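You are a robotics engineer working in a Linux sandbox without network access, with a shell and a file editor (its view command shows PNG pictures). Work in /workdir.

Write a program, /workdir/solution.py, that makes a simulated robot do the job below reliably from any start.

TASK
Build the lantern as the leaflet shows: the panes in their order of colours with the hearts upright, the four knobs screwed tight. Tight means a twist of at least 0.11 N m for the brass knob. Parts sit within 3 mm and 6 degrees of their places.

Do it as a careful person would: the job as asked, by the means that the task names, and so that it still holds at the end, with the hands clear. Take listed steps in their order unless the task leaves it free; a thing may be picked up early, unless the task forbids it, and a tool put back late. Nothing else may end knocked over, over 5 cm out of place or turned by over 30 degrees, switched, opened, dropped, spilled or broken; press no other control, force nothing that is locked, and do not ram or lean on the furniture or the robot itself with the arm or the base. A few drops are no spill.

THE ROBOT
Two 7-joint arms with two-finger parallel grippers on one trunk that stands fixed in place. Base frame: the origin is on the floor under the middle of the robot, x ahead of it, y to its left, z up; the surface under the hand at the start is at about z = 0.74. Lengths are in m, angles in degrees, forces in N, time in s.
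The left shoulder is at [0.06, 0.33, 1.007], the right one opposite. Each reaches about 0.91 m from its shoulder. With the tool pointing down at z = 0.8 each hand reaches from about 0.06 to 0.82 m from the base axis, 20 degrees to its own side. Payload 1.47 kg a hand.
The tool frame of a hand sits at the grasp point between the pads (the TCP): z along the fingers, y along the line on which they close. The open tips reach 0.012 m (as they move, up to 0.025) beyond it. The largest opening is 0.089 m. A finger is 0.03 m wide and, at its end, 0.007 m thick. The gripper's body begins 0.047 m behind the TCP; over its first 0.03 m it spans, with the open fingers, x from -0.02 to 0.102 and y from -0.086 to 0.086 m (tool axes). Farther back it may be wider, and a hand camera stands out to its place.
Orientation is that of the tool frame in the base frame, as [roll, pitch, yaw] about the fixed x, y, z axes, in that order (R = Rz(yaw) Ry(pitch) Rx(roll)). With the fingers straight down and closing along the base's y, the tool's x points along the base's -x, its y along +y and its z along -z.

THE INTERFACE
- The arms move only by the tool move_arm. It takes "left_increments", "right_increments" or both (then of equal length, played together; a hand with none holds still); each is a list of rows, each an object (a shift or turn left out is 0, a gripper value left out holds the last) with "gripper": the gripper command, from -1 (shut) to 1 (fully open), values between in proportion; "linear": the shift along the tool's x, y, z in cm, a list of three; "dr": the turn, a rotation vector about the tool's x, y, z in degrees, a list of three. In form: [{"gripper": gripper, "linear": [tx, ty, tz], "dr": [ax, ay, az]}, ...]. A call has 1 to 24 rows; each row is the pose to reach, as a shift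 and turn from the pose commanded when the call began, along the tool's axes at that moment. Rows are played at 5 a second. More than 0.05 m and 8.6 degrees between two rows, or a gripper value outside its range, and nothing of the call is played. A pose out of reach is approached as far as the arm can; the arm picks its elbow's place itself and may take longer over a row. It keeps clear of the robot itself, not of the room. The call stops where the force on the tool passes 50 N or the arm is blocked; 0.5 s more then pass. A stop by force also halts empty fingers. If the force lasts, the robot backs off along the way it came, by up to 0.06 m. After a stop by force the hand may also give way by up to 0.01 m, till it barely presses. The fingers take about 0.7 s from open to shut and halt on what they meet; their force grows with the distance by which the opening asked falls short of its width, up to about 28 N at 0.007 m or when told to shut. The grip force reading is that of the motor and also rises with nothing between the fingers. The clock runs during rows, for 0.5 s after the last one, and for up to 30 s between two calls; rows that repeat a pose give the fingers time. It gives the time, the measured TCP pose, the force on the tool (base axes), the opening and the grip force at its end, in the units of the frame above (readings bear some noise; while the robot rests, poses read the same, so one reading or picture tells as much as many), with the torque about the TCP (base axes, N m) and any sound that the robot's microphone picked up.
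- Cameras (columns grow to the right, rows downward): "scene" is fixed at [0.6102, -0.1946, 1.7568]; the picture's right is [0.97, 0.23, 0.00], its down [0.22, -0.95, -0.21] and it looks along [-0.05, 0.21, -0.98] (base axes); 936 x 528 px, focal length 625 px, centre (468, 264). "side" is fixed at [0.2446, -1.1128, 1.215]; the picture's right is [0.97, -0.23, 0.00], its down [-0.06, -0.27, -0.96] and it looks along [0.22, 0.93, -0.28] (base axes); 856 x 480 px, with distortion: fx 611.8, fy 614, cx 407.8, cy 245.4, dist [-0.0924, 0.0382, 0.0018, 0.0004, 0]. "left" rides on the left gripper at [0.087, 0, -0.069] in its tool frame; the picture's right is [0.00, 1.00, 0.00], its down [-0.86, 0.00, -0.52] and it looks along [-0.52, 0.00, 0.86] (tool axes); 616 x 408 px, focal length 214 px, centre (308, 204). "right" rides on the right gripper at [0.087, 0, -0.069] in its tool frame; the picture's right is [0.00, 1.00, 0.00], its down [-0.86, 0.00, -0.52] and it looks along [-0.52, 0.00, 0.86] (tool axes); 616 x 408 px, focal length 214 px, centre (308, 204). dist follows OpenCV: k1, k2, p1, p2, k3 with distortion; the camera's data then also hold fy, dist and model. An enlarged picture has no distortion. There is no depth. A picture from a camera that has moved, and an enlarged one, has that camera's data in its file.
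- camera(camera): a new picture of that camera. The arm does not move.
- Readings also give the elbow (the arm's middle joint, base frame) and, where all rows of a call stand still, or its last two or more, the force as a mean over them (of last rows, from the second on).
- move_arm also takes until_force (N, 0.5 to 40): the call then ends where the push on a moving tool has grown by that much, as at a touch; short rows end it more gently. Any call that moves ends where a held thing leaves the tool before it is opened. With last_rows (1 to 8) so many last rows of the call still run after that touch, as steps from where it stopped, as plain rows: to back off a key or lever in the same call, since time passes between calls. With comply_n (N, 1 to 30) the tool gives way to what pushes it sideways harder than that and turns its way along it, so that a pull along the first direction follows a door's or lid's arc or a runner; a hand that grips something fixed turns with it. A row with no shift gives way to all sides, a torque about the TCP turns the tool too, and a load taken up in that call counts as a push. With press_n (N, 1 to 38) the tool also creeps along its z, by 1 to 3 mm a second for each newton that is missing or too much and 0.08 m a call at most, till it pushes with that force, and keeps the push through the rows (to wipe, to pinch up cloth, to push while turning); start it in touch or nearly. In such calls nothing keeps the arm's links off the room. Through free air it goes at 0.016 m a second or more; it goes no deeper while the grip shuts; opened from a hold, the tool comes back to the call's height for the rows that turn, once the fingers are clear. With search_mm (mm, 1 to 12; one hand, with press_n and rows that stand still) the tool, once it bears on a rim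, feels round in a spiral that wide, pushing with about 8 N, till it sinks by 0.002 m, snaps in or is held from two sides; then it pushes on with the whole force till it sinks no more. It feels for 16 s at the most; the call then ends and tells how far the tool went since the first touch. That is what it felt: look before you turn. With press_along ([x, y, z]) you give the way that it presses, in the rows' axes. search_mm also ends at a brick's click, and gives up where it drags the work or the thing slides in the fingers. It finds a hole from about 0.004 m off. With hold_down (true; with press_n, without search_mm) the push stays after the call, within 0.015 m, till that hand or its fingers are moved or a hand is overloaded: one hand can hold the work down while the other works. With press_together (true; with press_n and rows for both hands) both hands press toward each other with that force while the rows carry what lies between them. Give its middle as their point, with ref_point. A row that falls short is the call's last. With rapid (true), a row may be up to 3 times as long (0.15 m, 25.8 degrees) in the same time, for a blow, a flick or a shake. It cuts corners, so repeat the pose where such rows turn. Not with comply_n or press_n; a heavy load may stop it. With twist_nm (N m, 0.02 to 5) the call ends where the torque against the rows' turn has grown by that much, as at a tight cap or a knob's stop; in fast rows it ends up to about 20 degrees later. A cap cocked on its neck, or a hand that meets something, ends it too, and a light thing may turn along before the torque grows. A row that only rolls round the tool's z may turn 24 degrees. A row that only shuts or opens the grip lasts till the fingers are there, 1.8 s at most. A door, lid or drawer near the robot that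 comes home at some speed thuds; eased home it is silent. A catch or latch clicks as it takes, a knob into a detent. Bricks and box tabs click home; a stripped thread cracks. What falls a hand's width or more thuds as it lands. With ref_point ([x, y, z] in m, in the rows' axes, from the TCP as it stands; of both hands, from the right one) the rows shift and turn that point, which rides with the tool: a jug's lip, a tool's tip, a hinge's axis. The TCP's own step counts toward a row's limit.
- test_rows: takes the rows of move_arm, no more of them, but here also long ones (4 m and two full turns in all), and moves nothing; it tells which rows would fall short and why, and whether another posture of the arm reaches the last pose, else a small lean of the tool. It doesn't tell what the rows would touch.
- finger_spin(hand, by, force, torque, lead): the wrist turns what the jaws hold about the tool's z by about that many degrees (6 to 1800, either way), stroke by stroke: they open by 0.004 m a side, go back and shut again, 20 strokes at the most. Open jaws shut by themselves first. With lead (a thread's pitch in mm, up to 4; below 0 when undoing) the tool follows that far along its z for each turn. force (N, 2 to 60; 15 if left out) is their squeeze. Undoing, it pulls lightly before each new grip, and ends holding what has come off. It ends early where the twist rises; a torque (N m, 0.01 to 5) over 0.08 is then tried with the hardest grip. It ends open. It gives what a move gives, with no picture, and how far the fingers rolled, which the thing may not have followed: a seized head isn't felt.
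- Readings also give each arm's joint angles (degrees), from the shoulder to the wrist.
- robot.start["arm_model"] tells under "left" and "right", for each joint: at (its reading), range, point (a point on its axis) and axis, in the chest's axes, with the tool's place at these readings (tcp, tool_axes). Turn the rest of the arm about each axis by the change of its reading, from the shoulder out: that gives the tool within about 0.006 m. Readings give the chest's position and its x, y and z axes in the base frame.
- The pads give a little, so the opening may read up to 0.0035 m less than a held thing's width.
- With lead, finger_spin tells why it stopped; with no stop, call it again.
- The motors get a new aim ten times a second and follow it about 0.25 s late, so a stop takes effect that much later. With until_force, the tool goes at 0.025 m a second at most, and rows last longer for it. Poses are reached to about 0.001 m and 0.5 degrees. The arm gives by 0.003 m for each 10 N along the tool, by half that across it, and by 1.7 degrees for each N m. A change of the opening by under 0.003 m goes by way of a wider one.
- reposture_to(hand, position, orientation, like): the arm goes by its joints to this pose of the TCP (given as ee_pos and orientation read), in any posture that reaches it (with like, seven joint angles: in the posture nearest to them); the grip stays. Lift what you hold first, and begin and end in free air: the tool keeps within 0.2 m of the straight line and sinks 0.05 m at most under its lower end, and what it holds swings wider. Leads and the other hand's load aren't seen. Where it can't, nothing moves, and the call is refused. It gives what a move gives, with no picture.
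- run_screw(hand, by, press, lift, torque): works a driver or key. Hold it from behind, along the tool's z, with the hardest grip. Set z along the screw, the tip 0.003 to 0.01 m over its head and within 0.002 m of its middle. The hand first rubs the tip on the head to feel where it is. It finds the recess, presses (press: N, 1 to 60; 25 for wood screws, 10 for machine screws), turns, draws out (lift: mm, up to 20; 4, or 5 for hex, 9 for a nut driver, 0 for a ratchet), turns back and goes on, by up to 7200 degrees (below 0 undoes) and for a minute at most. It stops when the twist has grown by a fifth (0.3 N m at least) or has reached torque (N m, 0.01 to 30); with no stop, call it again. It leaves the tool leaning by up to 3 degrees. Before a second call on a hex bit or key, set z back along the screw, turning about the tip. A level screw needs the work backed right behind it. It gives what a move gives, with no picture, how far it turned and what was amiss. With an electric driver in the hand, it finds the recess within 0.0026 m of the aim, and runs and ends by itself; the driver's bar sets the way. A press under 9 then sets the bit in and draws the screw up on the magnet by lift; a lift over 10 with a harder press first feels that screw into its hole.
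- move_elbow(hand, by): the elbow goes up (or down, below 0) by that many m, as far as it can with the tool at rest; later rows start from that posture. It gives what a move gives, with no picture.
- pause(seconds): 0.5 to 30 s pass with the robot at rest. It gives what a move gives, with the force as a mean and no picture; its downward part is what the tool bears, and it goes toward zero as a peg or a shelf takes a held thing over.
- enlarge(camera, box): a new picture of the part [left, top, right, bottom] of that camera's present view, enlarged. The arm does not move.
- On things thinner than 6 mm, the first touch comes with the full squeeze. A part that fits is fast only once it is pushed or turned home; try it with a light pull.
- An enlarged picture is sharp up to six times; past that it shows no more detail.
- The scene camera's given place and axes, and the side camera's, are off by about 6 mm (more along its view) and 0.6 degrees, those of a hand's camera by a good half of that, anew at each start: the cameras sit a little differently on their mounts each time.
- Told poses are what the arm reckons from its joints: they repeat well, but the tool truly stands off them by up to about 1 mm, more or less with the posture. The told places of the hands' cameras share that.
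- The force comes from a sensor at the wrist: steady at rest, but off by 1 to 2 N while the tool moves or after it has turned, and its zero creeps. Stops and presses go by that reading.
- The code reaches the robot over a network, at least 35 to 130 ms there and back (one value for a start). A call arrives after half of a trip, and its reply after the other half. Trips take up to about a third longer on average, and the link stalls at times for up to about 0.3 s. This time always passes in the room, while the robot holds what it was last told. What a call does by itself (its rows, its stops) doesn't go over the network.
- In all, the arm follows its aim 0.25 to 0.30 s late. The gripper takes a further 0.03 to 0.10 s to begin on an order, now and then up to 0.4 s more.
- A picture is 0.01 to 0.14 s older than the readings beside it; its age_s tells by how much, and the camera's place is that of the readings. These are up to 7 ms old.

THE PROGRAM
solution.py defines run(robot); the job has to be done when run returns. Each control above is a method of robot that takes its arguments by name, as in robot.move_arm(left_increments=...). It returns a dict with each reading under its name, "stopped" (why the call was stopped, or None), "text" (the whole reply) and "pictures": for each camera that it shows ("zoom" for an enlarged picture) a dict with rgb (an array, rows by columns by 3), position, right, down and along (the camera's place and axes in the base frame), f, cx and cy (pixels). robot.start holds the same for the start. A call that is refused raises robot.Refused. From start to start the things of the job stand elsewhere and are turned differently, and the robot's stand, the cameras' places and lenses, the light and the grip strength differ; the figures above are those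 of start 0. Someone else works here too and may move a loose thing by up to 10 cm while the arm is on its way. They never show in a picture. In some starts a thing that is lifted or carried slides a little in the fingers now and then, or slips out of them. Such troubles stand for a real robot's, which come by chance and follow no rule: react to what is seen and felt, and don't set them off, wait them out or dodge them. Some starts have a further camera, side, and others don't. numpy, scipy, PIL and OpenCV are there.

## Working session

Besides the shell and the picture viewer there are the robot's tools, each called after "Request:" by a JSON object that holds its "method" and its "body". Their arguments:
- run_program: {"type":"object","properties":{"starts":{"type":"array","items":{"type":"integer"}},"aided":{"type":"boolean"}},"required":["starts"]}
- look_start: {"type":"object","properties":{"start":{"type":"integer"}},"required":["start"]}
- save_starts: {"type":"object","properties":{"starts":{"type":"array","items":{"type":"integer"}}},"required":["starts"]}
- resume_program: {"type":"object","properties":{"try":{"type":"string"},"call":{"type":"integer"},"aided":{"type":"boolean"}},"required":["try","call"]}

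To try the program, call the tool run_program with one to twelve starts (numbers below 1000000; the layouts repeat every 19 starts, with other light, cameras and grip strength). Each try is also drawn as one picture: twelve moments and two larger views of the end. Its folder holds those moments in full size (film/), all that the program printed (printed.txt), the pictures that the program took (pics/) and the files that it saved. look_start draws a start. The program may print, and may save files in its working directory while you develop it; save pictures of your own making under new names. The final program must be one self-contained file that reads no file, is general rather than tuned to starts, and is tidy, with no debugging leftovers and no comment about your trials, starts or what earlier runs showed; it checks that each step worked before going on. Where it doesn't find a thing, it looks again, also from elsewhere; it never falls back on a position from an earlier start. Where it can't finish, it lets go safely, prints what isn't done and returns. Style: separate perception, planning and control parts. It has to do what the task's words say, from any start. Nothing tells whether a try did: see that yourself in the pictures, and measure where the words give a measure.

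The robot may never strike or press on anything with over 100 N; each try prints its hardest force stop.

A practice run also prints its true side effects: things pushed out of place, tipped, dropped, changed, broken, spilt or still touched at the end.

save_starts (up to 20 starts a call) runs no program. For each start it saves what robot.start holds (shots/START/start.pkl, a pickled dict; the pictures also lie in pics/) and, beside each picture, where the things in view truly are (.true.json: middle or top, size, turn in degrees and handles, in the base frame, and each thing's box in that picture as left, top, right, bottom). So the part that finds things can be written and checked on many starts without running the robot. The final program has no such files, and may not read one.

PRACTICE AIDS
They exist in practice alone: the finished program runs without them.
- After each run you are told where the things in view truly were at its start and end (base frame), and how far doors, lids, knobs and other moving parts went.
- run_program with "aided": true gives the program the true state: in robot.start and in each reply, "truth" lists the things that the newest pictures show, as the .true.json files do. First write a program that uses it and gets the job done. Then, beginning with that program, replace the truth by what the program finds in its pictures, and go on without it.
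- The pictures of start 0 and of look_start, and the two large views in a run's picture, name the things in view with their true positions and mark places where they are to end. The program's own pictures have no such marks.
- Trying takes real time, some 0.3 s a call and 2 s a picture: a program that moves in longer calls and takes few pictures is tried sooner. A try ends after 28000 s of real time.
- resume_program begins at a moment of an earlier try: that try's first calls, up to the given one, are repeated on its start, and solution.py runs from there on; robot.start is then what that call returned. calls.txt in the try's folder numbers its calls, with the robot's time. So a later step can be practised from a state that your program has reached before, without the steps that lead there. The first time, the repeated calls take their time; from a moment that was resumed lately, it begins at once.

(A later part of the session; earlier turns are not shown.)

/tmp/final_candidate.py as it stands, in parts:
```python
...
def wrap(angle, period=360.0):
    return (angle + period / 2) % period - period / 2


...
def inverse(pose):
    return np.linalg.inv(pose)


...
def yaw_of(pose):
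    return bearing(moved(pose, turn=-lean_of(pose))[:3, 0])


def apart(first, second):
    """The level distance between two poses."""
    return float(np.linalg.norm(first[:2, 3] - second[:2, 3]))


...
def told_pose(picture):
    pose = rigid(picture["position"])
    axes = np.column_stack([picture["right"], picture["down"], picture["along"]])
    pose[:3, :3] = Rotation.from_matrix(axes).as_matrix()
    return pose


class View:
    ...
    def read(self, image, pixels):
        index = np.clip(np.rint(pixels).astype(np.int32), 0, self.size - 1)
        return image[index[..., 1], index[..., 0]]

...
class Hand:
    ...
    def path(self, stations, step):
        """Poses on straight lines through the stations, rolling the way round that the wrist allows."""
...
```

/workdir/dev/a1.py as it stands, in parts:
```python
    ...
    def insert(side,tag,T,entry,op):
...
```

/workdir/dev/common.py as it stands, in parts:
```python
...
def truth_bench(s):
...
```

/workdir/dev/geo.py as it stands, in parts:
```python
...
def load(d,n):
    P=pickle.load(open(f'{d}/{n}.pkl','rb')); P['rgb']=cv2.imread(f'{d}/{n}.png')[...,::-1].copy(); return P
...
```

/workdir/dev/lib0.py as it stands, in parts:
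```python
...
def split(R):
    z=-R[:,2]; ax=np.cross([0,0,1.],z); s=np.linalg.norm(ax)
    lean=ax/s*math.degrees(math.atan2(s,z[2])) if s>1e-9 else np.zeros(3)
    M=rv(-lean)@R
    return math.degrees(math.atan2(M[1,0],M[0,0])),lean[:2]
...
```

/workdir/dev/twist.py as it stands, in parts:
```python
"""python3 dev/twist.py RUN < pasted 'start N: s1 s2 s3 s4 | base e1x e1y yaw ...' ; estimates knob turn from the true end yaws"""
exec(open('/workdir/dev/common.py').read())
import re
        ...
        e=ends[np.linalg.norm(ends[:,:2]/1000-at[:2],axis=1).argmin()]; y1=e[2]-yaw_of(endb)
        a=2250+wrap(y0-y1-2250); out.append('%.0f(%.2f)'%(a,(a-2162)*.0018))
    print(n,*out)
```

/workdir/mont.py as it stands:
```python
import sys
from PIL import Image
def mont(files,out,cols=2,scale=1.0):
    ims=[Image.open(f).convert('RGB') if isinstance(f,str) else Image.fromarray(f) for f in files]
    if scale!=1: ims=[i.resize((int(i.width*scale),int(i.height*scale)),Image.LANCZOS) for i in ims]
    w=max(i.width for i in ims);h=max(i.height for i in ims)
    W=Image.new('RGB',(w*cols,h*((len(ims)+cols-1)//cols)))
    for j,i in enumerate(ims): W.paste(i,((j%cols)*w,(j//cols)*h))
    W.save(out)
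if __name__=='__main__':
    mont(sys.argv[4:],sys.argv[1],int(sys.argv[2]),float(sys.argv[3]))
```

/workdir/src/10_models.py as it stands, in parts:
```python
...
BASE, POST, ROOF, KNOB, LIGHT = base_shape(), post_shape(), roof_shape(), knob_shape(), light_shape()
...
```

Request:
{"method": "run_program", "body": {"starts": [399,400,401,402,403,404,405,406,407,408], "aided": false}}

```text
start 399: the program ran to its end; ended at 1463 s after 658 calls; force stops 0; side effects: none; picture: runs/024_start399/film.png
truly, at the start (base frame, m): lantern base middle [0.608, 0.011, 0.806], turned -8.0 degrees; grooved post middle [0.592, 0.199, 0.802], turned -91.0 degrees; grooved post middle [0.591, 0.139, 0.802], turned -1.0 degrees; grooved post middle [0.652, 0.198, 0.802], turned -91.0 degrees; grooved post middle [0.651, 0.138, 0.802], turned 179.0 degrees; red pane middle [0.584, -0.193, 0.799], turned -78.0 degrees; yellow pane middle [0.496, -0.212, 0.799], turned -78.0 degrees; blue pane middle [0.628, -0.183, 0.799], turned -78.0 degrees; green pane middle [0.54, -0.202, 0.799], turned -78.0 degrees; battery tea light middle [0.477, 0.088, 0.759], turned -135.0 degrees; roof frame middle [0.684, 0.335, 0.764], turned -91.0 degrees; brass knob middle [0.499, -0.086, 0.753], turned -174.0 degrees; brass knob middle [0.698, -0.232, 0.753], turned 38.0 degrees; brass knob middle [0.666, -0.279, 0.753], turned 137.0 degrees; brass knob middle [0.68, -0.151, 0.753], turned -11.0 degrees; pane rack middle [0.562, -0.198, 0.754], turned -78.0 degrees
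truly, at the end (base frame, m): lantern base middle [0.577, 0.013, 0.806], turned -12.0 degrees; grooved post middle [0.524, -0.022, 0.808], turned -12.0 degrees; grooved post middle [0.543, 0.066, 0.808], turned -102.0 degrees; grooved post middle [0.631, 0.047, 0.808], turned 168.0 degrees; grooved post middle [0.612, -0.04, 0.808], turned 77.0 degrees; red pane middle [0.534, 0.023, 0.807], turned -103.0 degrees; yellow pane middle [0.568, -0.031, 0.807], turned -12.0 degrees; blue pane middle [0.622, 0.004, 0.807], turned -103.0 degrees; green pane middle [0.588, 0.057, 0.807], turned -12.0 degrees; battery tea light middle [0.578, 0.013, 0.777], turned -114.0 degrees; roof frame middle [0.578, 0.013, 0.862], turned -102.0 degrees; brass knob middle [0.543, 0.066, 0.879], turned -84.0 degrees; brass knob middle [0.612, -0.041, 0.879], turned -142.0 degrees; brass knob middle [0.631, 0.047, 0.879], turned 6.0 degrees; brass knob middle [0.524, -0.022, 0.879], turned -116.0 degrees
Trouble: the tea light has moved.
Trouble: the tea light is not where it was seen.
Trying again: the pane's second corner doesn't find its groove.
The lantern is built and its four knobs are tight.

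start 400: the program ran to its end; ended at 1377 s after 582 calls; force stops 0; side effects: none; picture: runs/024_start400/film.png
truly, at the start (base frame, m): lantern base middle [0.634, 0.072, 0.806], turned -100.0 degrees; grooved post middle [0.624, 0.282, 0.802], turned -93.0 degrees; grooved post middle [0.62, 0.222, 0.802], turned -3.0 degrees; grooved post middle [0.684, 0.278, 0.802], turned -93.0 degrees; grooved post middle [0.68, 0.218, 0.802], turned 177.0 degrees; red pane middle [0.647, -0.135, 0.799], turned -89.0 degrees; yellow pane middle [0.557, -0.136, 0.799], turned -89.0 degrees; blue pane middle [0.692, -0.134, 0.799], turned -89.0 degrees; green pane middle [0.602, -0.135, 0.799], turned -89.0 degrees; battery tea light middle [0.518, 0.112, 0.759], turned -8.0 degrees; roof frame middle [0.647, 0.41, 0.764], turned -99.0 degrees; brass knob middle [0.578, -0.251, 0.753], turned 159.0 degrees; brass knob middle [0.63, -0.065, 0.753], turned 10.0 degrees; brass knob middle [0.691, -0.055, 0.753], turned 156.0 degrees; brass knob middle [0.691, -0.211, 0.753], turned 27.0 degrees; pane rack middle [0.625, -0.135, 0.754], turned -89.0 degrees
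truly, at the end (base frame, m): lantern base middle [0.543, 0.052, 0.806], turned -101.0 degrees; grooved post middle [0.507, 0.106, 0.808], turned -100.0 degrees; grooved post middle [0.595, 0.089, 0.808], turned 169.0 degrees; grooved post middle [0.491, 0.017, 0.808], turned -10.0 degrees; grooved post middle [0.579, 0.0, 0.808], turned 79.0 degrees; red pane middle [0.499, 0.062, 0.807], turned -101.0 degrees; yellow pane middle [0.534, 0.009, 0.807], turned -11.0 degrees; blue pane middle [0.587, 0.045, 0.807], turned -101.0 degrees; green pane middle [0.551, 0.097, 0.807], turned -11.0 degrees; battery tea light middle [0.543, 0.053, 0.777], turned -39.0 degrees; roof frame middle [0.543, 0.053, 0.862], turned -101.0 degrees; brass knob middle [0.578, 0.0, 0.879], turned 69.0 degrees; brass knob middle [0.595, 0.088, 0.879], turned -27.0 degrees; brass knob middle [0.507, 0.105, 0.879], turned 34.0 degrees; brass knob middle [0.49, 0.017, 0.879], turned -142.0 degrees
The lantern is built and its four knobs are tight.

start 401: the program ran to its end; ended at 1298 s after 577 calls; force stops 0; side effects: none; picture: runs/024_start401/film.png
truly, at the start (base frame, m): lantern base middle [0.567, 0.076, 0.806], turned 112.0 degrees; grooved post middle [0.575, 0.275, 0.802], turned -87.0 degrees; grooved post middle [0.578, 0.215, 0.802], turned 3.0 degrees; grooved post middle [0.635, 0.278, 0.802], turned -87.0 degrees; grooved post middle [0.638, 0.218, 0.802], turned -177.0 degrees; red pane middle [0.568, -0.11, 0.799], turned -90.0 degrees; yellow pane middle [0.478, -0.11, 0.799], turned -90.0 degrees; blue pane middle [0.613, -0.11, 0.799], turned -90.0 degrees; green pane middle [0.523, -0.11, 0.799], turned -90.0 degrees; battery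 tea light middle [0.48, 0.202, 0.759], turned 124.0 degrees; roof frame middle [0.655, 0.393, 0.764], turned -84.0 degrees; brass knob middle [0.644, -0.034, 0.753], turned -145.0 degrees; brass knob middle [0.505, -0.213, 0.753], turned 28.0 degrees; brass knob middle [0.618, -0.177, 0.753], turned -87.0 degrees; brass knob middle [0.563, -0.226, 0.753], turned 98.0 degrees; pane rack middle [0.545, -0.11, 0.754], turned -90.0 degrees
truly, at the end (base frame, m): lantern base middle [0.549, 0.059, 0.806], turned 113.0 degrees; grooved post middle [0.526, 0.0, 0.808], turned 22.0 degrees; grooved post middle [0.49, 0.083, 0.808], turned -67.0 degrees; grooved post middle [0.573, 0.118, 0.808], turned -157.0 degrees; grooved post middle [0.609, 0.035, 0.808], turned 113.0 degrees; red pane middle [0.509, 0.041, 0.807], turned -66.0 degrees; yellow pane middle [0.568, 0.017, 0.807], turned -157.0 degrees; blue pane middle [0.591, 0.077, 0.807], turned -67.0 degrees; green pane middle [0.532, 0.1, 0.807], turned -158.0 degrees; battery tea light middle [0.55, 0.058, 0.777], turned 104.0 degrees; roof frame middle [0.549, 0.058, 0.862], turned -157.0 degrees; brass knob middle [0.49, 0.083, 0.879], turned -162.0 degrees; brass knob middle [0.573, 0.118, 0.879], turned 62.0 degrees; brass knob middle [0.525, 0.0, 0.879], turned 88.0 degrees; brass knob middle [0.608, 0.035, 0.879], turned -44.0 degrees
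Trying again: the tea light doesn't go in.
The lantern is built and its four knobs are tight.

start 402: the program ran to its end; ended at 1468 s after 627 calls; force stops 0; side effects: none; picture: runs/024_start402/film.png
truly, at the start (base frame, m): lantern base middle [0.595, 0.024, 0.806], turned -90.0 degrees; grooved post middle [0.553, 0.217, 0.802], turned -79.0 degrees; grooved post middle [0.565, 0.158, 0.802], turned 11.0 degrees; grooved post middle [0.612, 0.229, 0.802], turned -79.0 degrees; grooved post middle [0.624, 0.17, 0.802], turned -169.0 degrees; red pane middle [0.61, -0.142, 0.799], turned -93.0 degrees; yellow pane middle [0.52, -0.137, 0.799], turned -93.0 degrees; blue pane middle [0.655, -0.145, 0.799], turned -93.0 degrees; green pane middle [0.565, -0.14, 0.799], turned -93.0 degrees; battery tea light middle [0.458, 0.166, 0.759], turned 118.0 degrees; roof frame middle [0.54, 0.346, 0.764], turned -69.0 degrees; brass knob middle [0.637, -0.07, 0.753], turned 141.0 degrees; brass knob middle [0.468, -0.175, 0.753], turned -54.0 degrees; brass knob middle [0.47, -0.023, 0.753], turned 100.0 degrees; brass knob middle [0.617, -0.285, 0.753], turned 74.0 degrees; pane rack middle [0.588, -0.141, 0.754], turned -93.0 degrees
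truly, at the end (base frame, m): lantern base middle [0.569, 0.026, 0.806], turned -91.0 degrees; grooved post middle [0.524, -0.018, 0.808], turned -1.0 degrees; grooved post middle [0.526, 0.072, 0.808], turned -89.0 degrees; grooved post middle [0.616, 0.07, 0.808], turned 179.0 degrees; grooved post middle [0.613, -0.02, 0.808], turned 88.0 degrees; red pane middle [0.525, 0.027, 0.807], turned -92.0 degrees; yellow pane middle [0.568, -0.019, 0.807], turned -1.0 degrees; blue pane middle [0.614, 0.025, 0.807], turned -92.0 degrees; green pane middle [0.571, 0.071, 0.807], turned -1.0 degrees; battery tea light middle [0.57, 0.026, 0.777], turned 117.0 degrees; roof frame middle [0.57, 0.025, 0.862], turned -91.0 degrees; brass knob middle [0.525, 0.072, 0.879], turned -71.0 degrees; brass knob middle [0.615, 0.07, 0.879], turned -32.0 degrees; brass knob middle [0.523, -0.018, 0.879], turned 42.0 degrees; brass knob middle [0.613, -0.02, 0.879], turned -39.0 degrees; roof rest middle [0.54, 0.346, 0.75], turned -69.0 degrees
The lantern is built and its four knobs are tight.

start 403: the program ran to its end; ended at 1405 s after 608 calls; force stops 0; side effects: none; picture: runs/024_start403/film.png
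truly, at the start (base frame, m): lantern base middle [0.599, 0.047, 0.806], turned -82.0 degrees; grooved post middle [0.587, 0.249, 0.802], turned -115.0 degrees; grooved post middle [0.561, 0.194, 0.802], turned -25.0 degrees; grooved post middle [0.641, 0.223, 0.802], turned -115.0 degrees; grooved post middle [0.616, 0.169, 0.802], turned 155.0 degrees; red pane middle [0.612, -0.151, 0.799], turned -88.0 degrees; yellow pane middle [0.522, -0.154, 0.799], turned -88.0 degrees; blue pane middle [0.657, -0.149, 0.799], turned -88.0 degrees; green pane middle [0.567, -0.152, 0.799], turned -88.0 degrees; battery tea light middle [0.454, 0.081, 0.759], turned -142.0 degrees; roof frame middle [0.543, 0.376, 0.764], turned -99.0 degrees; brass knob middle [0.473, 0.026, 0.753], turned -5.0 degrees; brass knob middle [0.464, -0.234, 0.753], turned 30.0 degrees; brass knob middle [0.63, -0.244, 0.753], turned -125.0 degrees; brass knob middle [0.508, -0.082, 0.753], turned -160.0 degrees; pane rack middle [0.589, -0.152, 0.754], turned -88.0 degrees
truly, at the end (base frame, m): lantern base middle [0.578, 0.016, 0.806], turned -84.0 degrees; grooved post middle [0.618, 0.065, 0.808], turned -174.0 degrees; grooved post middle [0.538, -0.034, 0.808], turned 6.0 degrees; grooved post middle [0.627, -0.025, 0.808], turned 95.0 degrees; grooved post middle [0.529, 0.055, 0.808], turned -86.0 degrees; red pane middle [0.533, 0.011, 0.807], turned -84.0 degrees; yellow pane middle [0.583, -0.029, 0.807], turned 6.0 degrees; blue pane middle [0.623, 0.02, 0.807], turned -84.0 degrees; green pane middle [0.574, 0.06, 0.807], turned 6.0 degrees; battery tea light middle [0.578, 0.015, 0.777], turned -166.0 degrees; roof frame middle [0.578, 0.015, 0.862], turned -174.0 degrees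; brass knob middle [0.528, 0.056, 0.879], turned 146.0 degrees; brass knob middle [0.618, 0.065, 0.879], turned 101.0 degrees; brass knob middle [0.627, -0.024, 0.879], turned 137.0 degrees; brass knob middle [0.538, -0.034, 0.879], turned -136.0 degrees; roof rest middle [0.543, 0.376, 0.75], turned -99.0 degrees
The lantern is built and its four knobs are tight.

start 404: the program ran to its end; ended at 1506 s after 659 calls; force stops 0; side effects: none; picture: runs/024_start404/film.png
truly, at the start (base frame, m): lantern base middle [0.659, -0.027, 0.806], turned -89.0 degrees; grooved post middle [0.592, 0.139, 0.802], turned -55.0 degrees; grooved post middle [0.626, 0.09, 0.802], turned 35.0 degrees; grooved post middle [0.641, 0.173, 0.802], turned -55.0 degrees; grooved post middle [0.675, 0.124, 0.802], turned -145.0 degrees; red pane middle [0.658, -0.173, 0.799], turned -77.0 degrees; yellow pane middle [0.571, -0.193, 0.799], turned -77.0 degrees; blue pane middle [0.702, -0.162, 0.799], turned -77.0 degrees; green pane middle [0.615, -0.183, 0.799], turned -77.0 degrees; battery tea light middle [0.521, 0.184, 0.759], turned -18.0 degrees; roof frame middle [0.677, 0.35, 0.764], turned -91.0 degrees; brass knob middle [0.52, -0.27, 0.753], turned 116.0 degrees; brass knob middle [0.515, -0.148, 0.753], turned -115.0 degrees; brass knob middle [0.721, -0.313, 0.753], turned -143.0 degrees; brass knob middle [0.539, -0.038, 0.753], turned 160.0 degrees; post stand middle [0.634, 0.132, 0.757], turned -55.0 degrees
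truly, at the end (base frame, m): lantern base middle [0.545, -0.026, 0.806], turned -90.0 degrees; grooved post middle [0.501, -0.072, 0.808], turned 0.0 degrees; grooved post middle [0.5, 0.018, 0.808], turned -90.0 degrees; grooved post middle [0.59, 0.019, 0.808], turned -180.0 degrees; grooved post middle [0.59, -0.071, 0.808], turned 90.0 degrees; red pane middle [0.501, -0.027, 0.807], turned -90.0 degrees; yellow pane middle [0.546, -0.071, 0.807], turned 1.0 degrees; blue pane middle [0.59, -0.026, 0.807], turned -89.0 degrees; green pane middle [0.546, 0.018, 0.807], turned 1.0 degrees; battery tea light middle [0.545, -0.027, 0.777], turned -48.0 degrees; roof frame middle [0.545, -0.027, 0.862], turned -90.0 degrees; brass knob middle [0.59, -0.071, 0.879], turned -56.0 degrees; brass knob middle [0.5, -0.072, 0.879], turned 69.0 degrees; brass knob middle [0.589, 0.019, 0.879], turned 26.0 degrees; brass knob middle [0.499, 0.018, 0.879], turned -16.0 degrees
The lantern is built and its four knobs are tight.

start 405: the program ran to its end; ended at 1364 s after 608 calls; force stops 0; side effects: none; picture: runs/024_start405/film.png
truly, at the start (base frame, m): lantern base middle [0.636, 0.036, 0.806], turned 47.0 degrees; grooved post middle [0.631, 0.226, 0.802], turned -92.0 degrees; grooved post middle [0.629, 0.166, 0.802], turned -2.0 degrees; grooved post middle [0.691, 0.224, 0.802], turned -92.0 degrees; grooved post middle [0.689, 0.164, 0.802], turned 178.0 degrees; red pane middle [0.6, -0.179, 0.799], turned -94.0 degrees; yellow pane middle [0.51, -0.172, 0.799], turned -94.0 degrees; blue pane middle [0.645, -0.183, 0.799], turned -94.0 degrees; green pane middle [0.555, -0.176, 0.799], turned -94.0 degrees; battery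 tea light middle [0.502, 0.26, 0.759], turned 174.0 degrees; roof frame middle [0.619, 0.355, 0.764], turned -100.0 degrees; brass knob middle [0.646, -0.111, 0.753], turned 144.0 degrees; brass knob middle [0.664, -0.265, 0.753], turned -24.0 degrees; brass knob middle [0.503, 0.006, 0.753], turned -100.0 degrees; brass knob middle [0.595, -0.295, 0.753], turned -132.0 degrees; pane rack middle [0.577, -0.177, 0.754], turned -94.0 degrees
truly, at the end (base frame, m): lantern base middle [0.582, 0.011, 0.806], turned 46.0 degrees; grooved post middle [0.519, 0.01, 0.808], turned -43.0 degrees; grooved post middle [0.58, 0.076, 0.808], turned -134.0 degrees; grooved post middle [0.645, 0.014, 0.808], turned 136.0 degrees; grooved post middle [0.584, -0.052, 0.808], turned 46.0 degrees; red pane middle [0.55, 0.043, 0.807], turned 46.0 degrees; yellow pane middle [0.551, -0.021, 0.807], turned -44.0 degrees; blue pane middle [0.615, -0.02, 0.807], turned -133.0 degrees; green pane middle [0.613, 0.044, 0.807], turned -44.0 degrees; battery tea light middle [0.581, 0.011, 0.777], turned 175.0 degrees; roof frame middle [0.582, 0.012, 0.862], turned -134.0 degrees; brass knob middle [0.518, 0.01, 0.879], turned -45.0 degrees; brass knob middle [0.583, -0.052, 0.879], turned -131.0 degrees; brass knob middle [0.58, 0.075, 0.879], turned -10.0 degrees; brass knob middle [0.646, 0.013, 0.879], turned 37.0 degrees
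Trouble: the knob has moved.
Trouble: the knob is not where it was seen.
The lantern is built and its four knobs are tight.

start 406: the program ran to its end; ended at 1693 s after 790 calls; force stops 0; side effects: none; picture: runs/024_start406/film.png
truly, at the start (base frame, m): lantern base middle [0.607, 0.076, 0.806], turned -90.0 degrees; grooved post middle [0.452, 0.267, 0.802], turned -84.0 degrees; grooved post middle [0.459, 0.207, 0.802], turned 6.0 degrees; grooved post middle [0.512, 0.274, 0.802], turned -84.0 degrees; grooved post middle [0.518, 0.214, 0.802], turned -174.0 degrees; red pane middle [0.569, -0.108, 0.799], turned -93.0 degrees; yellow pane middle [0.48, -0.103, 0.799], turned -93.0 degrees; blue pane middle [0.614, -0.11, 0.799], turned -93.0 degrees; green pane middle [0.525, -0.106, 0.799], turned -93.0 degrees; battery tea light middle [0.49, 0.096, 0.759], turned 35.0 degrees; roof frame middle [0.504, 0.405, 0.764], turned -90.0 degrees; brass knob middle [0.547, -0.229, 0.753], turned 79.0 degrees; brass knob middle [0.75, -0.251, 0.753], turned -124.0 degrees; brass knob middle [0.552, -0.021, 0.753], turned -60.0 degrees; brass knob middle [0.498, -0.006, 0.753], turned -132.0 degrees; pane rack middle [0.547, -0.107, 0.754], turned -93.0 degrees
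truly, at the end (base frame, m): lantern base middle [0.504, 0.094, 0.806], turned -90.0 degrees; grooved post middle [0.55, 0.049, 0.808], turned 90.0 degrees; grooved post middle [0.46, 0.049, 0.808], turned 0.0 degrees; grooved post middle [0.55, 0.14, 0.808], turned -180.0 degrees; grooved post middle [0.46, 0.139, 0.808], turned -90.0 degrees; red pane middle [0.459, 0.094, 0.807], turned -90.0 degrees; yellow pane middle [0.505, 0.049, 0.807], turned 0.0 degrees; blue pane middle [0.55, 0.095, 0.807], turned -90.0 degrees; green pane middle [0.505, 0.139, 0.807], turned -180.0 degrees; battery tea light middle [0.505, 0.095, 0.777], turned 35.0 degrees; roof frame middle [0.505, 0.094, 0.862], turned -90.0 degrees; brass knob middle [0.55, 0.049, 0.879], turned 133.0 degrees; brass knob middle [0.549, 0.139, 0.879], turned 135.0 degrees; brass knob middle [0.46, 0.049, 0.879], turned 106.0 degrees; brass knob middle [0.459, 0.139, 0.879], turned 16.0 degrees; roof rest middle [0.504, 0.405, 0.75], turned -90.0 degrees
Trouble: the knob has moved.
Trouble: the knob is not where it was seen.
The lantern is built and its four knobs are tight.

start 407: the program ran to its end; ended at 1414 s after 611 calls; force stops 0; side effects: none; picture: runs/024_start407/film.png
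truly, at the start (base frame, m): lantern base middle [0.571, -0.08, 0.806], turned 30.0 degrees; grooved post middle [0.51, 0.177, 0.802], turned -84.0 degrees; grooved post middle [0.516, 0.117, 0.802], turned 6.0 degrees; grooved post middle [0.57, 0.183, 0.802], turned -84.0 degrees; grooved post middle [0.576, 0.123, 0.802], turned -174.0 degrees; red pane middle [0.549, -0.226, 0.799], turned -87.0 degrees; yellow pane middle [0.459, -0.23, 0.799], turned -87.0 degrees; blue pane middle [0.594, -0.224, 0.799], turned -87.0 degrees; green pane middle [0.504, -0.228, 0.799], turned -87.0 degrees; battery tea light middle [0.429, 0.107, 0.759], turned -20.0 degrees; roof frame middle [0.532, 0.298, 0.764], turned -74.0 degrees; brass knob middle [0.541, -0.308, 0.753], turned -89.0 degrees; brass knob middle [0.496, -0.314, 0.753], turned -41.0 degrees; brass knob middle [0.508, -0.37, 0.753], turned 112.0 degrees; brass knob middle [0.681, -0.349, 0.753], turned -174.0 degrees; pane rack middle [0.527, -0.227, 0.754], turned -87.0 degrees
truly, at the end (base frame, m): lantern base middle [0.538, -0.052, 0.806], turned 26.0 degrees; grooved post middle [0.518, -0.113, 0.808], turned 26.0 degrees; grooved post middle [0.478, -0.032, 0.808], turned -64.0 degrees; grooved post middle [0.559, 0.008, 0.808], turned -154.0 degrees; grooved post middle [0.599, -0.073, 0.808], turned 116.0 degrees; red pane middle [0.498, -0.073, 0.807], turned -64.0 degrees; yellow pane middle [0.559, -0.092, 0.807], turned -154.0 degrees; blue pane middle [0.579, -0.033, 0.807], turned -64.0 degrees; green pane middle [0.519, -0.012, 0.807], turned 26.0 degrees; battery tea light middle [0.538, -0.053, 0.777], turned -8.0 degrees; roof frame middle [0.539, -0.053, 0.862], turned -154.0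 degrees; brass knob middle [0.477, -0.032, 0.879], turned 97.0 degrees; brass knob middle [0.517, -0.113, 0.879], turned -155.0 degrees; brass knob middle [0.598, -0.073, 0.879], turned -48.0 degrees; brass knob middle [0.558, 0.008, 0.879], turned 5.0 degrees; roof rest middle [0.532, 0.298, 0.75], turned -74.0 degrees
Trying again: the pane's second corner doesn't find its groove.
The lantern is built and its four knobs are tight.

start 408: the program ran to its end; ended at 1590 s after 687 calls; force stops 0; side effects: none; picture: runs/024_start408/film.png
truly, at the start (base frame, m): lantern base middle [0.557, 0.078, 0.806], turned -78.0 degrees; grooved post middle [0.512, 0.275, 0.802], turned -82.0 degrees; grooved post middle [0.52, 0.215, 0.802], turned 8.0 degrees; grooved post middle [0.572, 0.283, 0.802], turned -82.0 degrees; grooved post middle [0.58, 0.223, 0.802], turned -172.0 degrees; red pane middle [0.551, -0.129, 0.799], turned -83.0 degrees; yellow pane middle [0.461, -0.139, 0.799], turned -83.0 degrees; blue pane middle [0.596, -0.123, 0.799], turned -83.0 degrees; green pane middle [0.506, -0.134, 0.799], turned -83.0 degrees; battery tea light middle [0.445, 0.188, 0.759], turned 105.0 degrees; roof frame middle [0.538, 0.401, 0.764], turned -87.0 degrees; brass knob middle [0.569, -0.034, 0.753], turned 35.0 degrees; brass knob middle [0.548, -0.244, 0.753], turned 115.0 degrees; brass knob middle [0.451, -0.046, 0.753], turned -116.0 degrees; brass knob middle [0.649, -0.152, 0.753], turned -78.0 degrees; post stand middle [0.546, 0.249, 0.757], turned -82.0 degrees
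truly, at the end (base frame, m): lantern base middle [0.532, 0.073, 0.806], turned -78.0 degrees; grooved post middle [0.496, 0.019, 0.808], turned 12.0 degrees; grooved post middle [0.479, 0.108, 0.808], turned -78.0 degrees; grooved post middle [0.567, 0.127, 0.808], turned -168.0 degrees; grooved post middle [0.585, 0.038, 0.808], turned 101.0 degrees; red pane middle [0.488, 0.063, 0.807], turned -79.0 degrees; yellow pane middle [0.542, 0.029, 0.807], turned 12.0 degrees; blue pane middle [0.576, 0.083, 0.807], turned -78.0 degrees; green pane middle [0.523, 0.118, 0.807], turned -168.0 degrees; battery tea light middle [0.531, 0.074, 0.777], turned 131.0 degrees; roof frame middle [0.532, 0.073, 0.862], turned -169.0 degrees; brass knob middle [0.479, 0.108, 0.879], turned -147.0 degrees; brass knob middle [0.585, 0.038, 0.879], turned 31.0 degrees; brass knob middle [0.567, 0.126, 0.879], turned 87.0 degrees; brass knob middle [0.497, 0.02, 0.879], turned -1.0 degrees; roof rest middle [0.538, 0.401, 0.75], turned -87.0 degrees
Trouble: the knob slipped out of the fingers.
Trouble: the fingers shut to 0 mm instead of 24.
Trouble: the fingers shut to 0 mm instead of 24.
The lantern is built and its four knobs are tight.
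```

```bash
cd /workdir; md5sum solution.py; cat > dev/end024.py <<'E'
import numpy as np
# x y yaw (mm, degrees): base | 4 posts | red yellow blue green | light | roof | 4 knobs
RAW={399:"577 13 -12 524 -22 -12 543 66 -102 631 47 168 612 -40 77 534 23 -103 568 -31 -12 622 4 -103 588 57 -12 578 13 -114 578 13 -102 543 66 -84 612 -41 -142 631 47 6 524 -22 -116",
400:"543 52 -101 507 106 -100 595 89 169 491 17 -10 579 0 79 499 62 -101 534 9 -11 587 45 -101 551 97 -11 543 53 -39 543 53 -101 578 0 69 595 88 -27 507 105 34 490 17 -142",
401:"549 59 113 526 0 22 490 83 -67 573 118 -157 609 35 113 509 41 -66 568 17 -157 591 77 -67 532 100 -158 550 58 104 549 58 -157 490 83 -162 573 118 62 525 0 88 608 35 -44",
402:"569 26 -91 524 -18 -1 526 72 -89 616 70 179 613 -20 88 525 27 -92 568 -19 -1 614 25 -92 571 71 -1 570 26 117 570 25 -91 525 72 -71 615 70 -32 523 -18 42 613 -20 -39",
403:"578 16 -84 618 65 -174 538 -34 6 627 -25 95 529 55 -86 533 11 -84 583 -29 6 623 20 -84 574 60 6 578 15 -166 578 15 -174 528 56 146 618 65 101 627 -24 137 538 -34 -136",
404:"545 -26 -90 501 -72 0 500 18 -90 590 19 -180 590 -71 90 501 -27 -90 546 -71 1 590 -26 -89 546 18 1 545 -27 -48 545 -27 -90 590 -71 -56 500 -72 69 589 19 26 499 18 -16",
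405:"582 11 46 519 10 -43 580 76 -134 645 14 136 584 -52 46 550 43 46 551 -21 -44 615 -20 -133 613 44 -44 581 11 175 582 12 -134 518 10 -45 583 -52 -131 580 75 -10 646 13 37",
406:"504 94 -90 550 49 90 460 49 0 550 140 -180 460 139 -90 459 94 -90 505 49 0 550 95 -90 505 139 -180 505 95 35 505 94 -90 550 49 133 549 139 135 460 49 106 459 139 16",
407:"538 -52 26 518 -113 26 478 -32 -64 559 8 -154 599 -73 116 498 -73 -64 559 -92 -154 579 -33 -64 519 -12 26 538 -53 -8 539 -53 -154 477 -32 97 517 -113 -155 598 -73 -48 558 8 5",
408:"532 73 -78 496 19 12 479 108 -78 567 127 -168 585 38 101 488 63 -79 542 29 12 576 83 -78 523 118 -168 531 74 131 532 73 -169 479 108 -147 585 38 31 567 126 87 497 20 -1"}
END={k:np.array(v.split(),float).reshape(-1,3) for k,v in RAW.items()}
if __name__=='__main__':
    w=lambda a,p=360:(a+p/2)%p-p/2
    for s,E in END.items():
        b=E[0]; blue=np.degrees(np.arctan2(*(E[7,:2]-b[:2])[::-1])); yaw=blue+w(b[2]-blue,90); c,n=np.cos(np.radians(yaw)),np.sin(np.radians(yaw))
        L=(E[:,:2]-b[:2])@np.array([[c,-n],[n,c]]); Y=E[:,2]-yaw
        goal=np.vstack([[0,0],np.sign(L[1:5])*45,[[-45,0],[0,-45],[45,0],[0,45],[0,0],[0,0]],np.sign(L[11:])*45])
        pa=w(Y[1:5]+45-np.degrees(np.arctan2(-goal[1:5,1],-goal[1:5,0]))); qa=w(Y[5:9]-[90,0,90,0],180)
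        print(s,'worst offset %.1f mm, worst turn %.0f deg'%(np.linalg.norm(L-goal,axis=1).max(),np.abs([*pa,*qa,w(Y[10],90)]).max()))
E
python3 dev/end024.py; ls runs/024_start401 runs/024_start401/pics | head -20; ls runs/024_start401/pics | wc -l; f=$(ls runs/024_start401/pics/*.json | tail -1); echo $f; cat $f; tail -22 runs/024_start401/calls.txt; python3 - <<'E'
import cv2,numpy as np
ims=[cv2.imread(f'/workdir/runs/024_start{s}/film.png') for s in range(399,409)]
import glob
out=[]
for s in range(399,409):
    im=cv2.imread(sorted(glob.glob(f'/workdir/runs/024_start{s}/film/*'))[-1]); im=cv2.resize(im,(640,360)); cv2.putText(im,str(s),(8,28),0,1,(0,255,255),2); out.append(im)
out+= [np.zeros_like(out[0])]*2
cv2.imwrite('/workdir/v/ends024.png',np.vstack([np.hstack(out[i:i+3]) for i in range(0,12,3)]))
E
```

```text
fb4c1bc03712adc51ece96856ebebe91  solution.py
399 worst offset 1.6 mm, worst turn 1 deg
400 worst offset 1.6 mm, worst turn 1 deg
401 worst offset 1.5 mm, worst turn 1 deg
402 worst offset 1.4 mm, worst turn 2 deg
403 worst offset 1.1 mm, worst turn 2 deg
404 worst offset 1.4 mm, worst turn 1 deg
405 worst offset 2.0 mm, worst turn 1 deg
406 worst offset 1.4 mm, worst turn 0 deg
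407 worst offset 1.4 mm, worst turn 0 deg
408 worst offset 1.5 mm, worst turn 1 deg
runs/024_start401:
calls.txt
film
film.png
pics
printed.txt
solution.py

runs/024_start401/pics:
000_left.json
000_left.png
000_right.json
000_right.png
000_scene.json
000_scene.png
000_side.json
000_side.png
001_left.json
001_left.png
002_right.json
182
runs/024_start401/pics/623_zoom.json
{"position": [0.4406, 0.0174, 0.999], "right": [0.2009, 0.9797, 0.0007], "down": [0.837, -0.172, 0.5195], "along": [0.509, -0.1038, -0.8545], "f": 354.4, "cx": 167.2, "cy": 210.6, "age_s": 0.047}556 1231.3 s move_arm
557 1235.7 s move_arm
558 1236.8 s move_arm
559 1240.8 s move_arm
560 1242.1 s move_arm
561 1246.5 s move_arm
562 1247.7 s move_arm
563 1259.6 s finger_spin
564 1275.2 s finger_spin
565 1276.2 s move_arm
566 1277.5 s move_arm
567 1277.6 s enlarge
568 1280.3 s move_arm
569 1281.5 s move_arm
570 1282.5 s move_arm
571 1283.7 s move_arm
572 1284.9 s move_arm
573 1290.5 s reposture_to
574 1291.6 s pause
575 1295.0 s move_arm
576 1296.9 s reposture_to
577 1298.0 s pause
```

View /workdir/v/ends024.png

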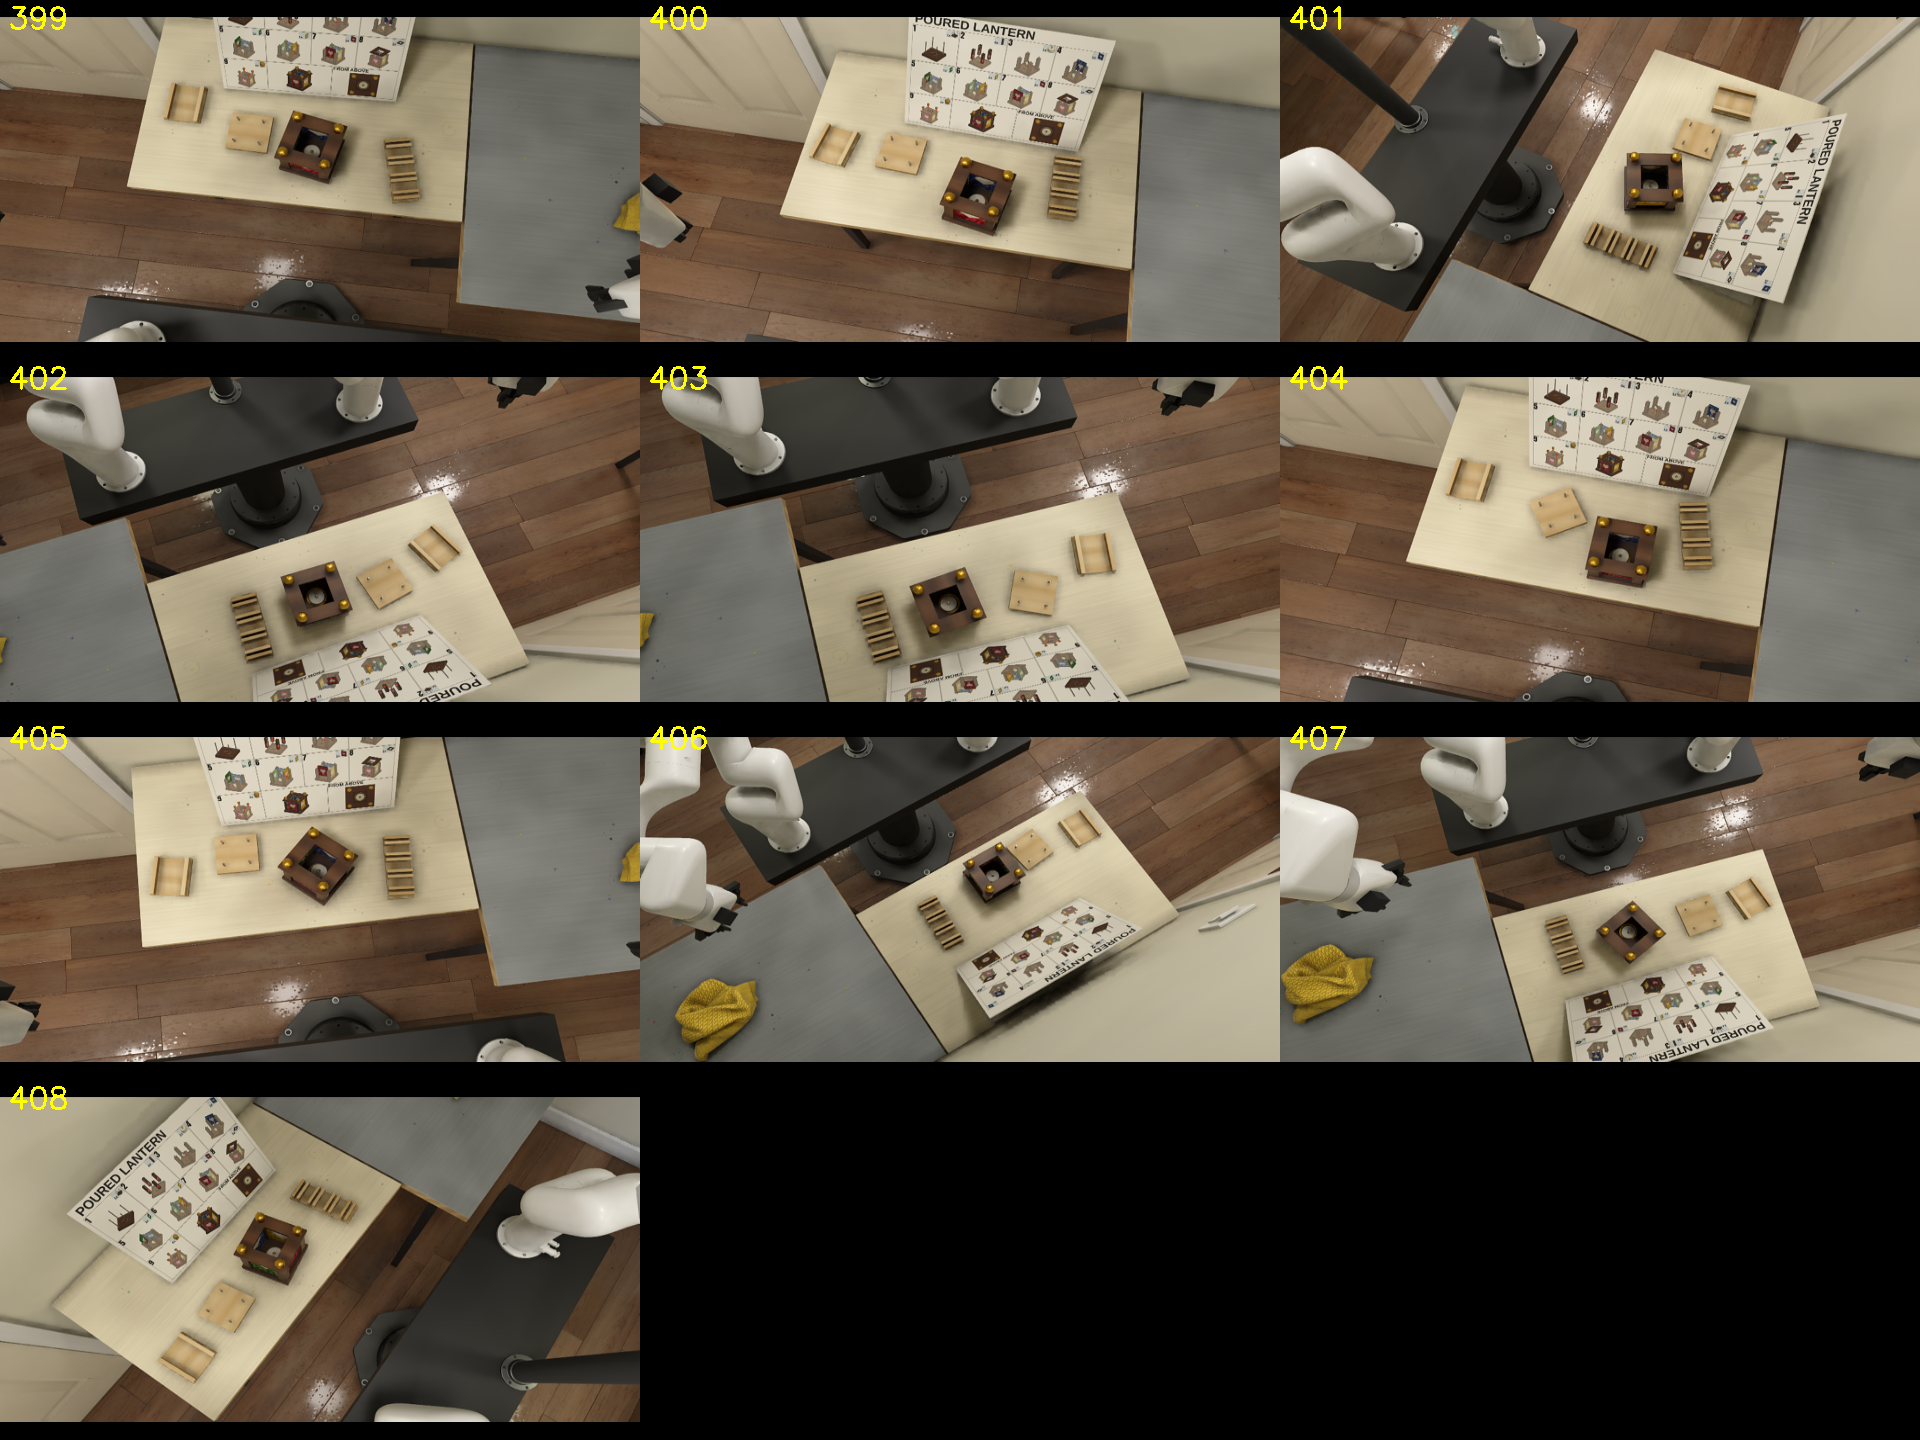

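```bash
cd /workdir; cat > dev/check024.py <<'E'
exec(open('/workdir/dev/common.py').read())
sys.path.insert(0,'dev'); from end024 import END
seat=told_pose(dict(position=[.087,0,-.069],right=[0,1,0],down=[-.86,0,-.52],along=[-.52,0,.86]))
rows=[]
for s,E in END.items():
    P=[]
    for f in sorted(glob.glob(f'runs/024_start{s}/pics/*_zoom.json'),key=lambda f:int(f.split('/')[-1].split('_')[0])):
        d=json.load(open(f))
        if d['position'][2]<1.3: P.append((f,d,told_pose(d)@inverse(seat)))
    B=truth_bench(s%19); ends=E[11:]; out=[]
    for q in [t for t in B.loose if t.shape is KNOB]:
        got='moved'
        for (f,d,a),(g,e,b) in zip(P,P[1:]):
            dist=np.linalg.norm(ends[:,:2]/1000-b[:2,3],axis=1)
            if apart(a,q.pose)<.012 and a[2,3]<.83 and dist.min()<.02 and b[2,3]>.89:
                t=2250+wrap(yaw_of(q.pose)+yaw_of(b)-yaw_of(a)-ends[dist.argmin(),2]-2250); got='%.0f(%.2f)'%(t,(t-2162)*.0018)
        out.append(got)
    print(s,*out)
    roof=[t for t in B.loose if t.shape is ROOF][0]
    k=max(i for i,p in enumerate(P) if apart(p[2],roof.pose)<.07)
    while np.linalg.norm(P[k][2][:2,3]-E[0,:2]/1000)>.1: k-=1
    im=cv2.imread(P[k][0][:-4]+'png'); im=cv2.resize((255*(im/255.)**.6).astype(np.uint8),(640,424)); cv2.putText(im,str(s),(8,28),0,1,(0,0,255),2); rows.append(im)
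rows+=[np.zeros_like(rows[0])]*2
cv2.imwrite('v/hearts024.png',np.vstack([np.hstack(rows[i:i+3]) for i in range(0,12,3)]))
E
python3 dev/check024.py; rm -rf __pycache__ dev/__pycache__
```

```text
399 moved 2235(0.13) 2253(0.16) 2256(0.17)
400 2240(0.14) 2251(0.16) 2269(0.19) 2266(0.19)
401 2299(0.25) 2271(0.20) 2279(0.21) 2249(0.16)
402 moved 2265(0.19) moved 2260(0.18)
403 moved 2262(0.18) 2244(0.15) moved
404 2256(0.17) moved 2267(0.19) moved
405 2283(0.22) moved moved 2264(0.18)
406 moved 2263(0.18) moved moved
407 2283(0.22) 2272(0.20) 2244(0.15) 2258(0.17)
408 moved 2237(0.13) 2268(0.19) moved
```

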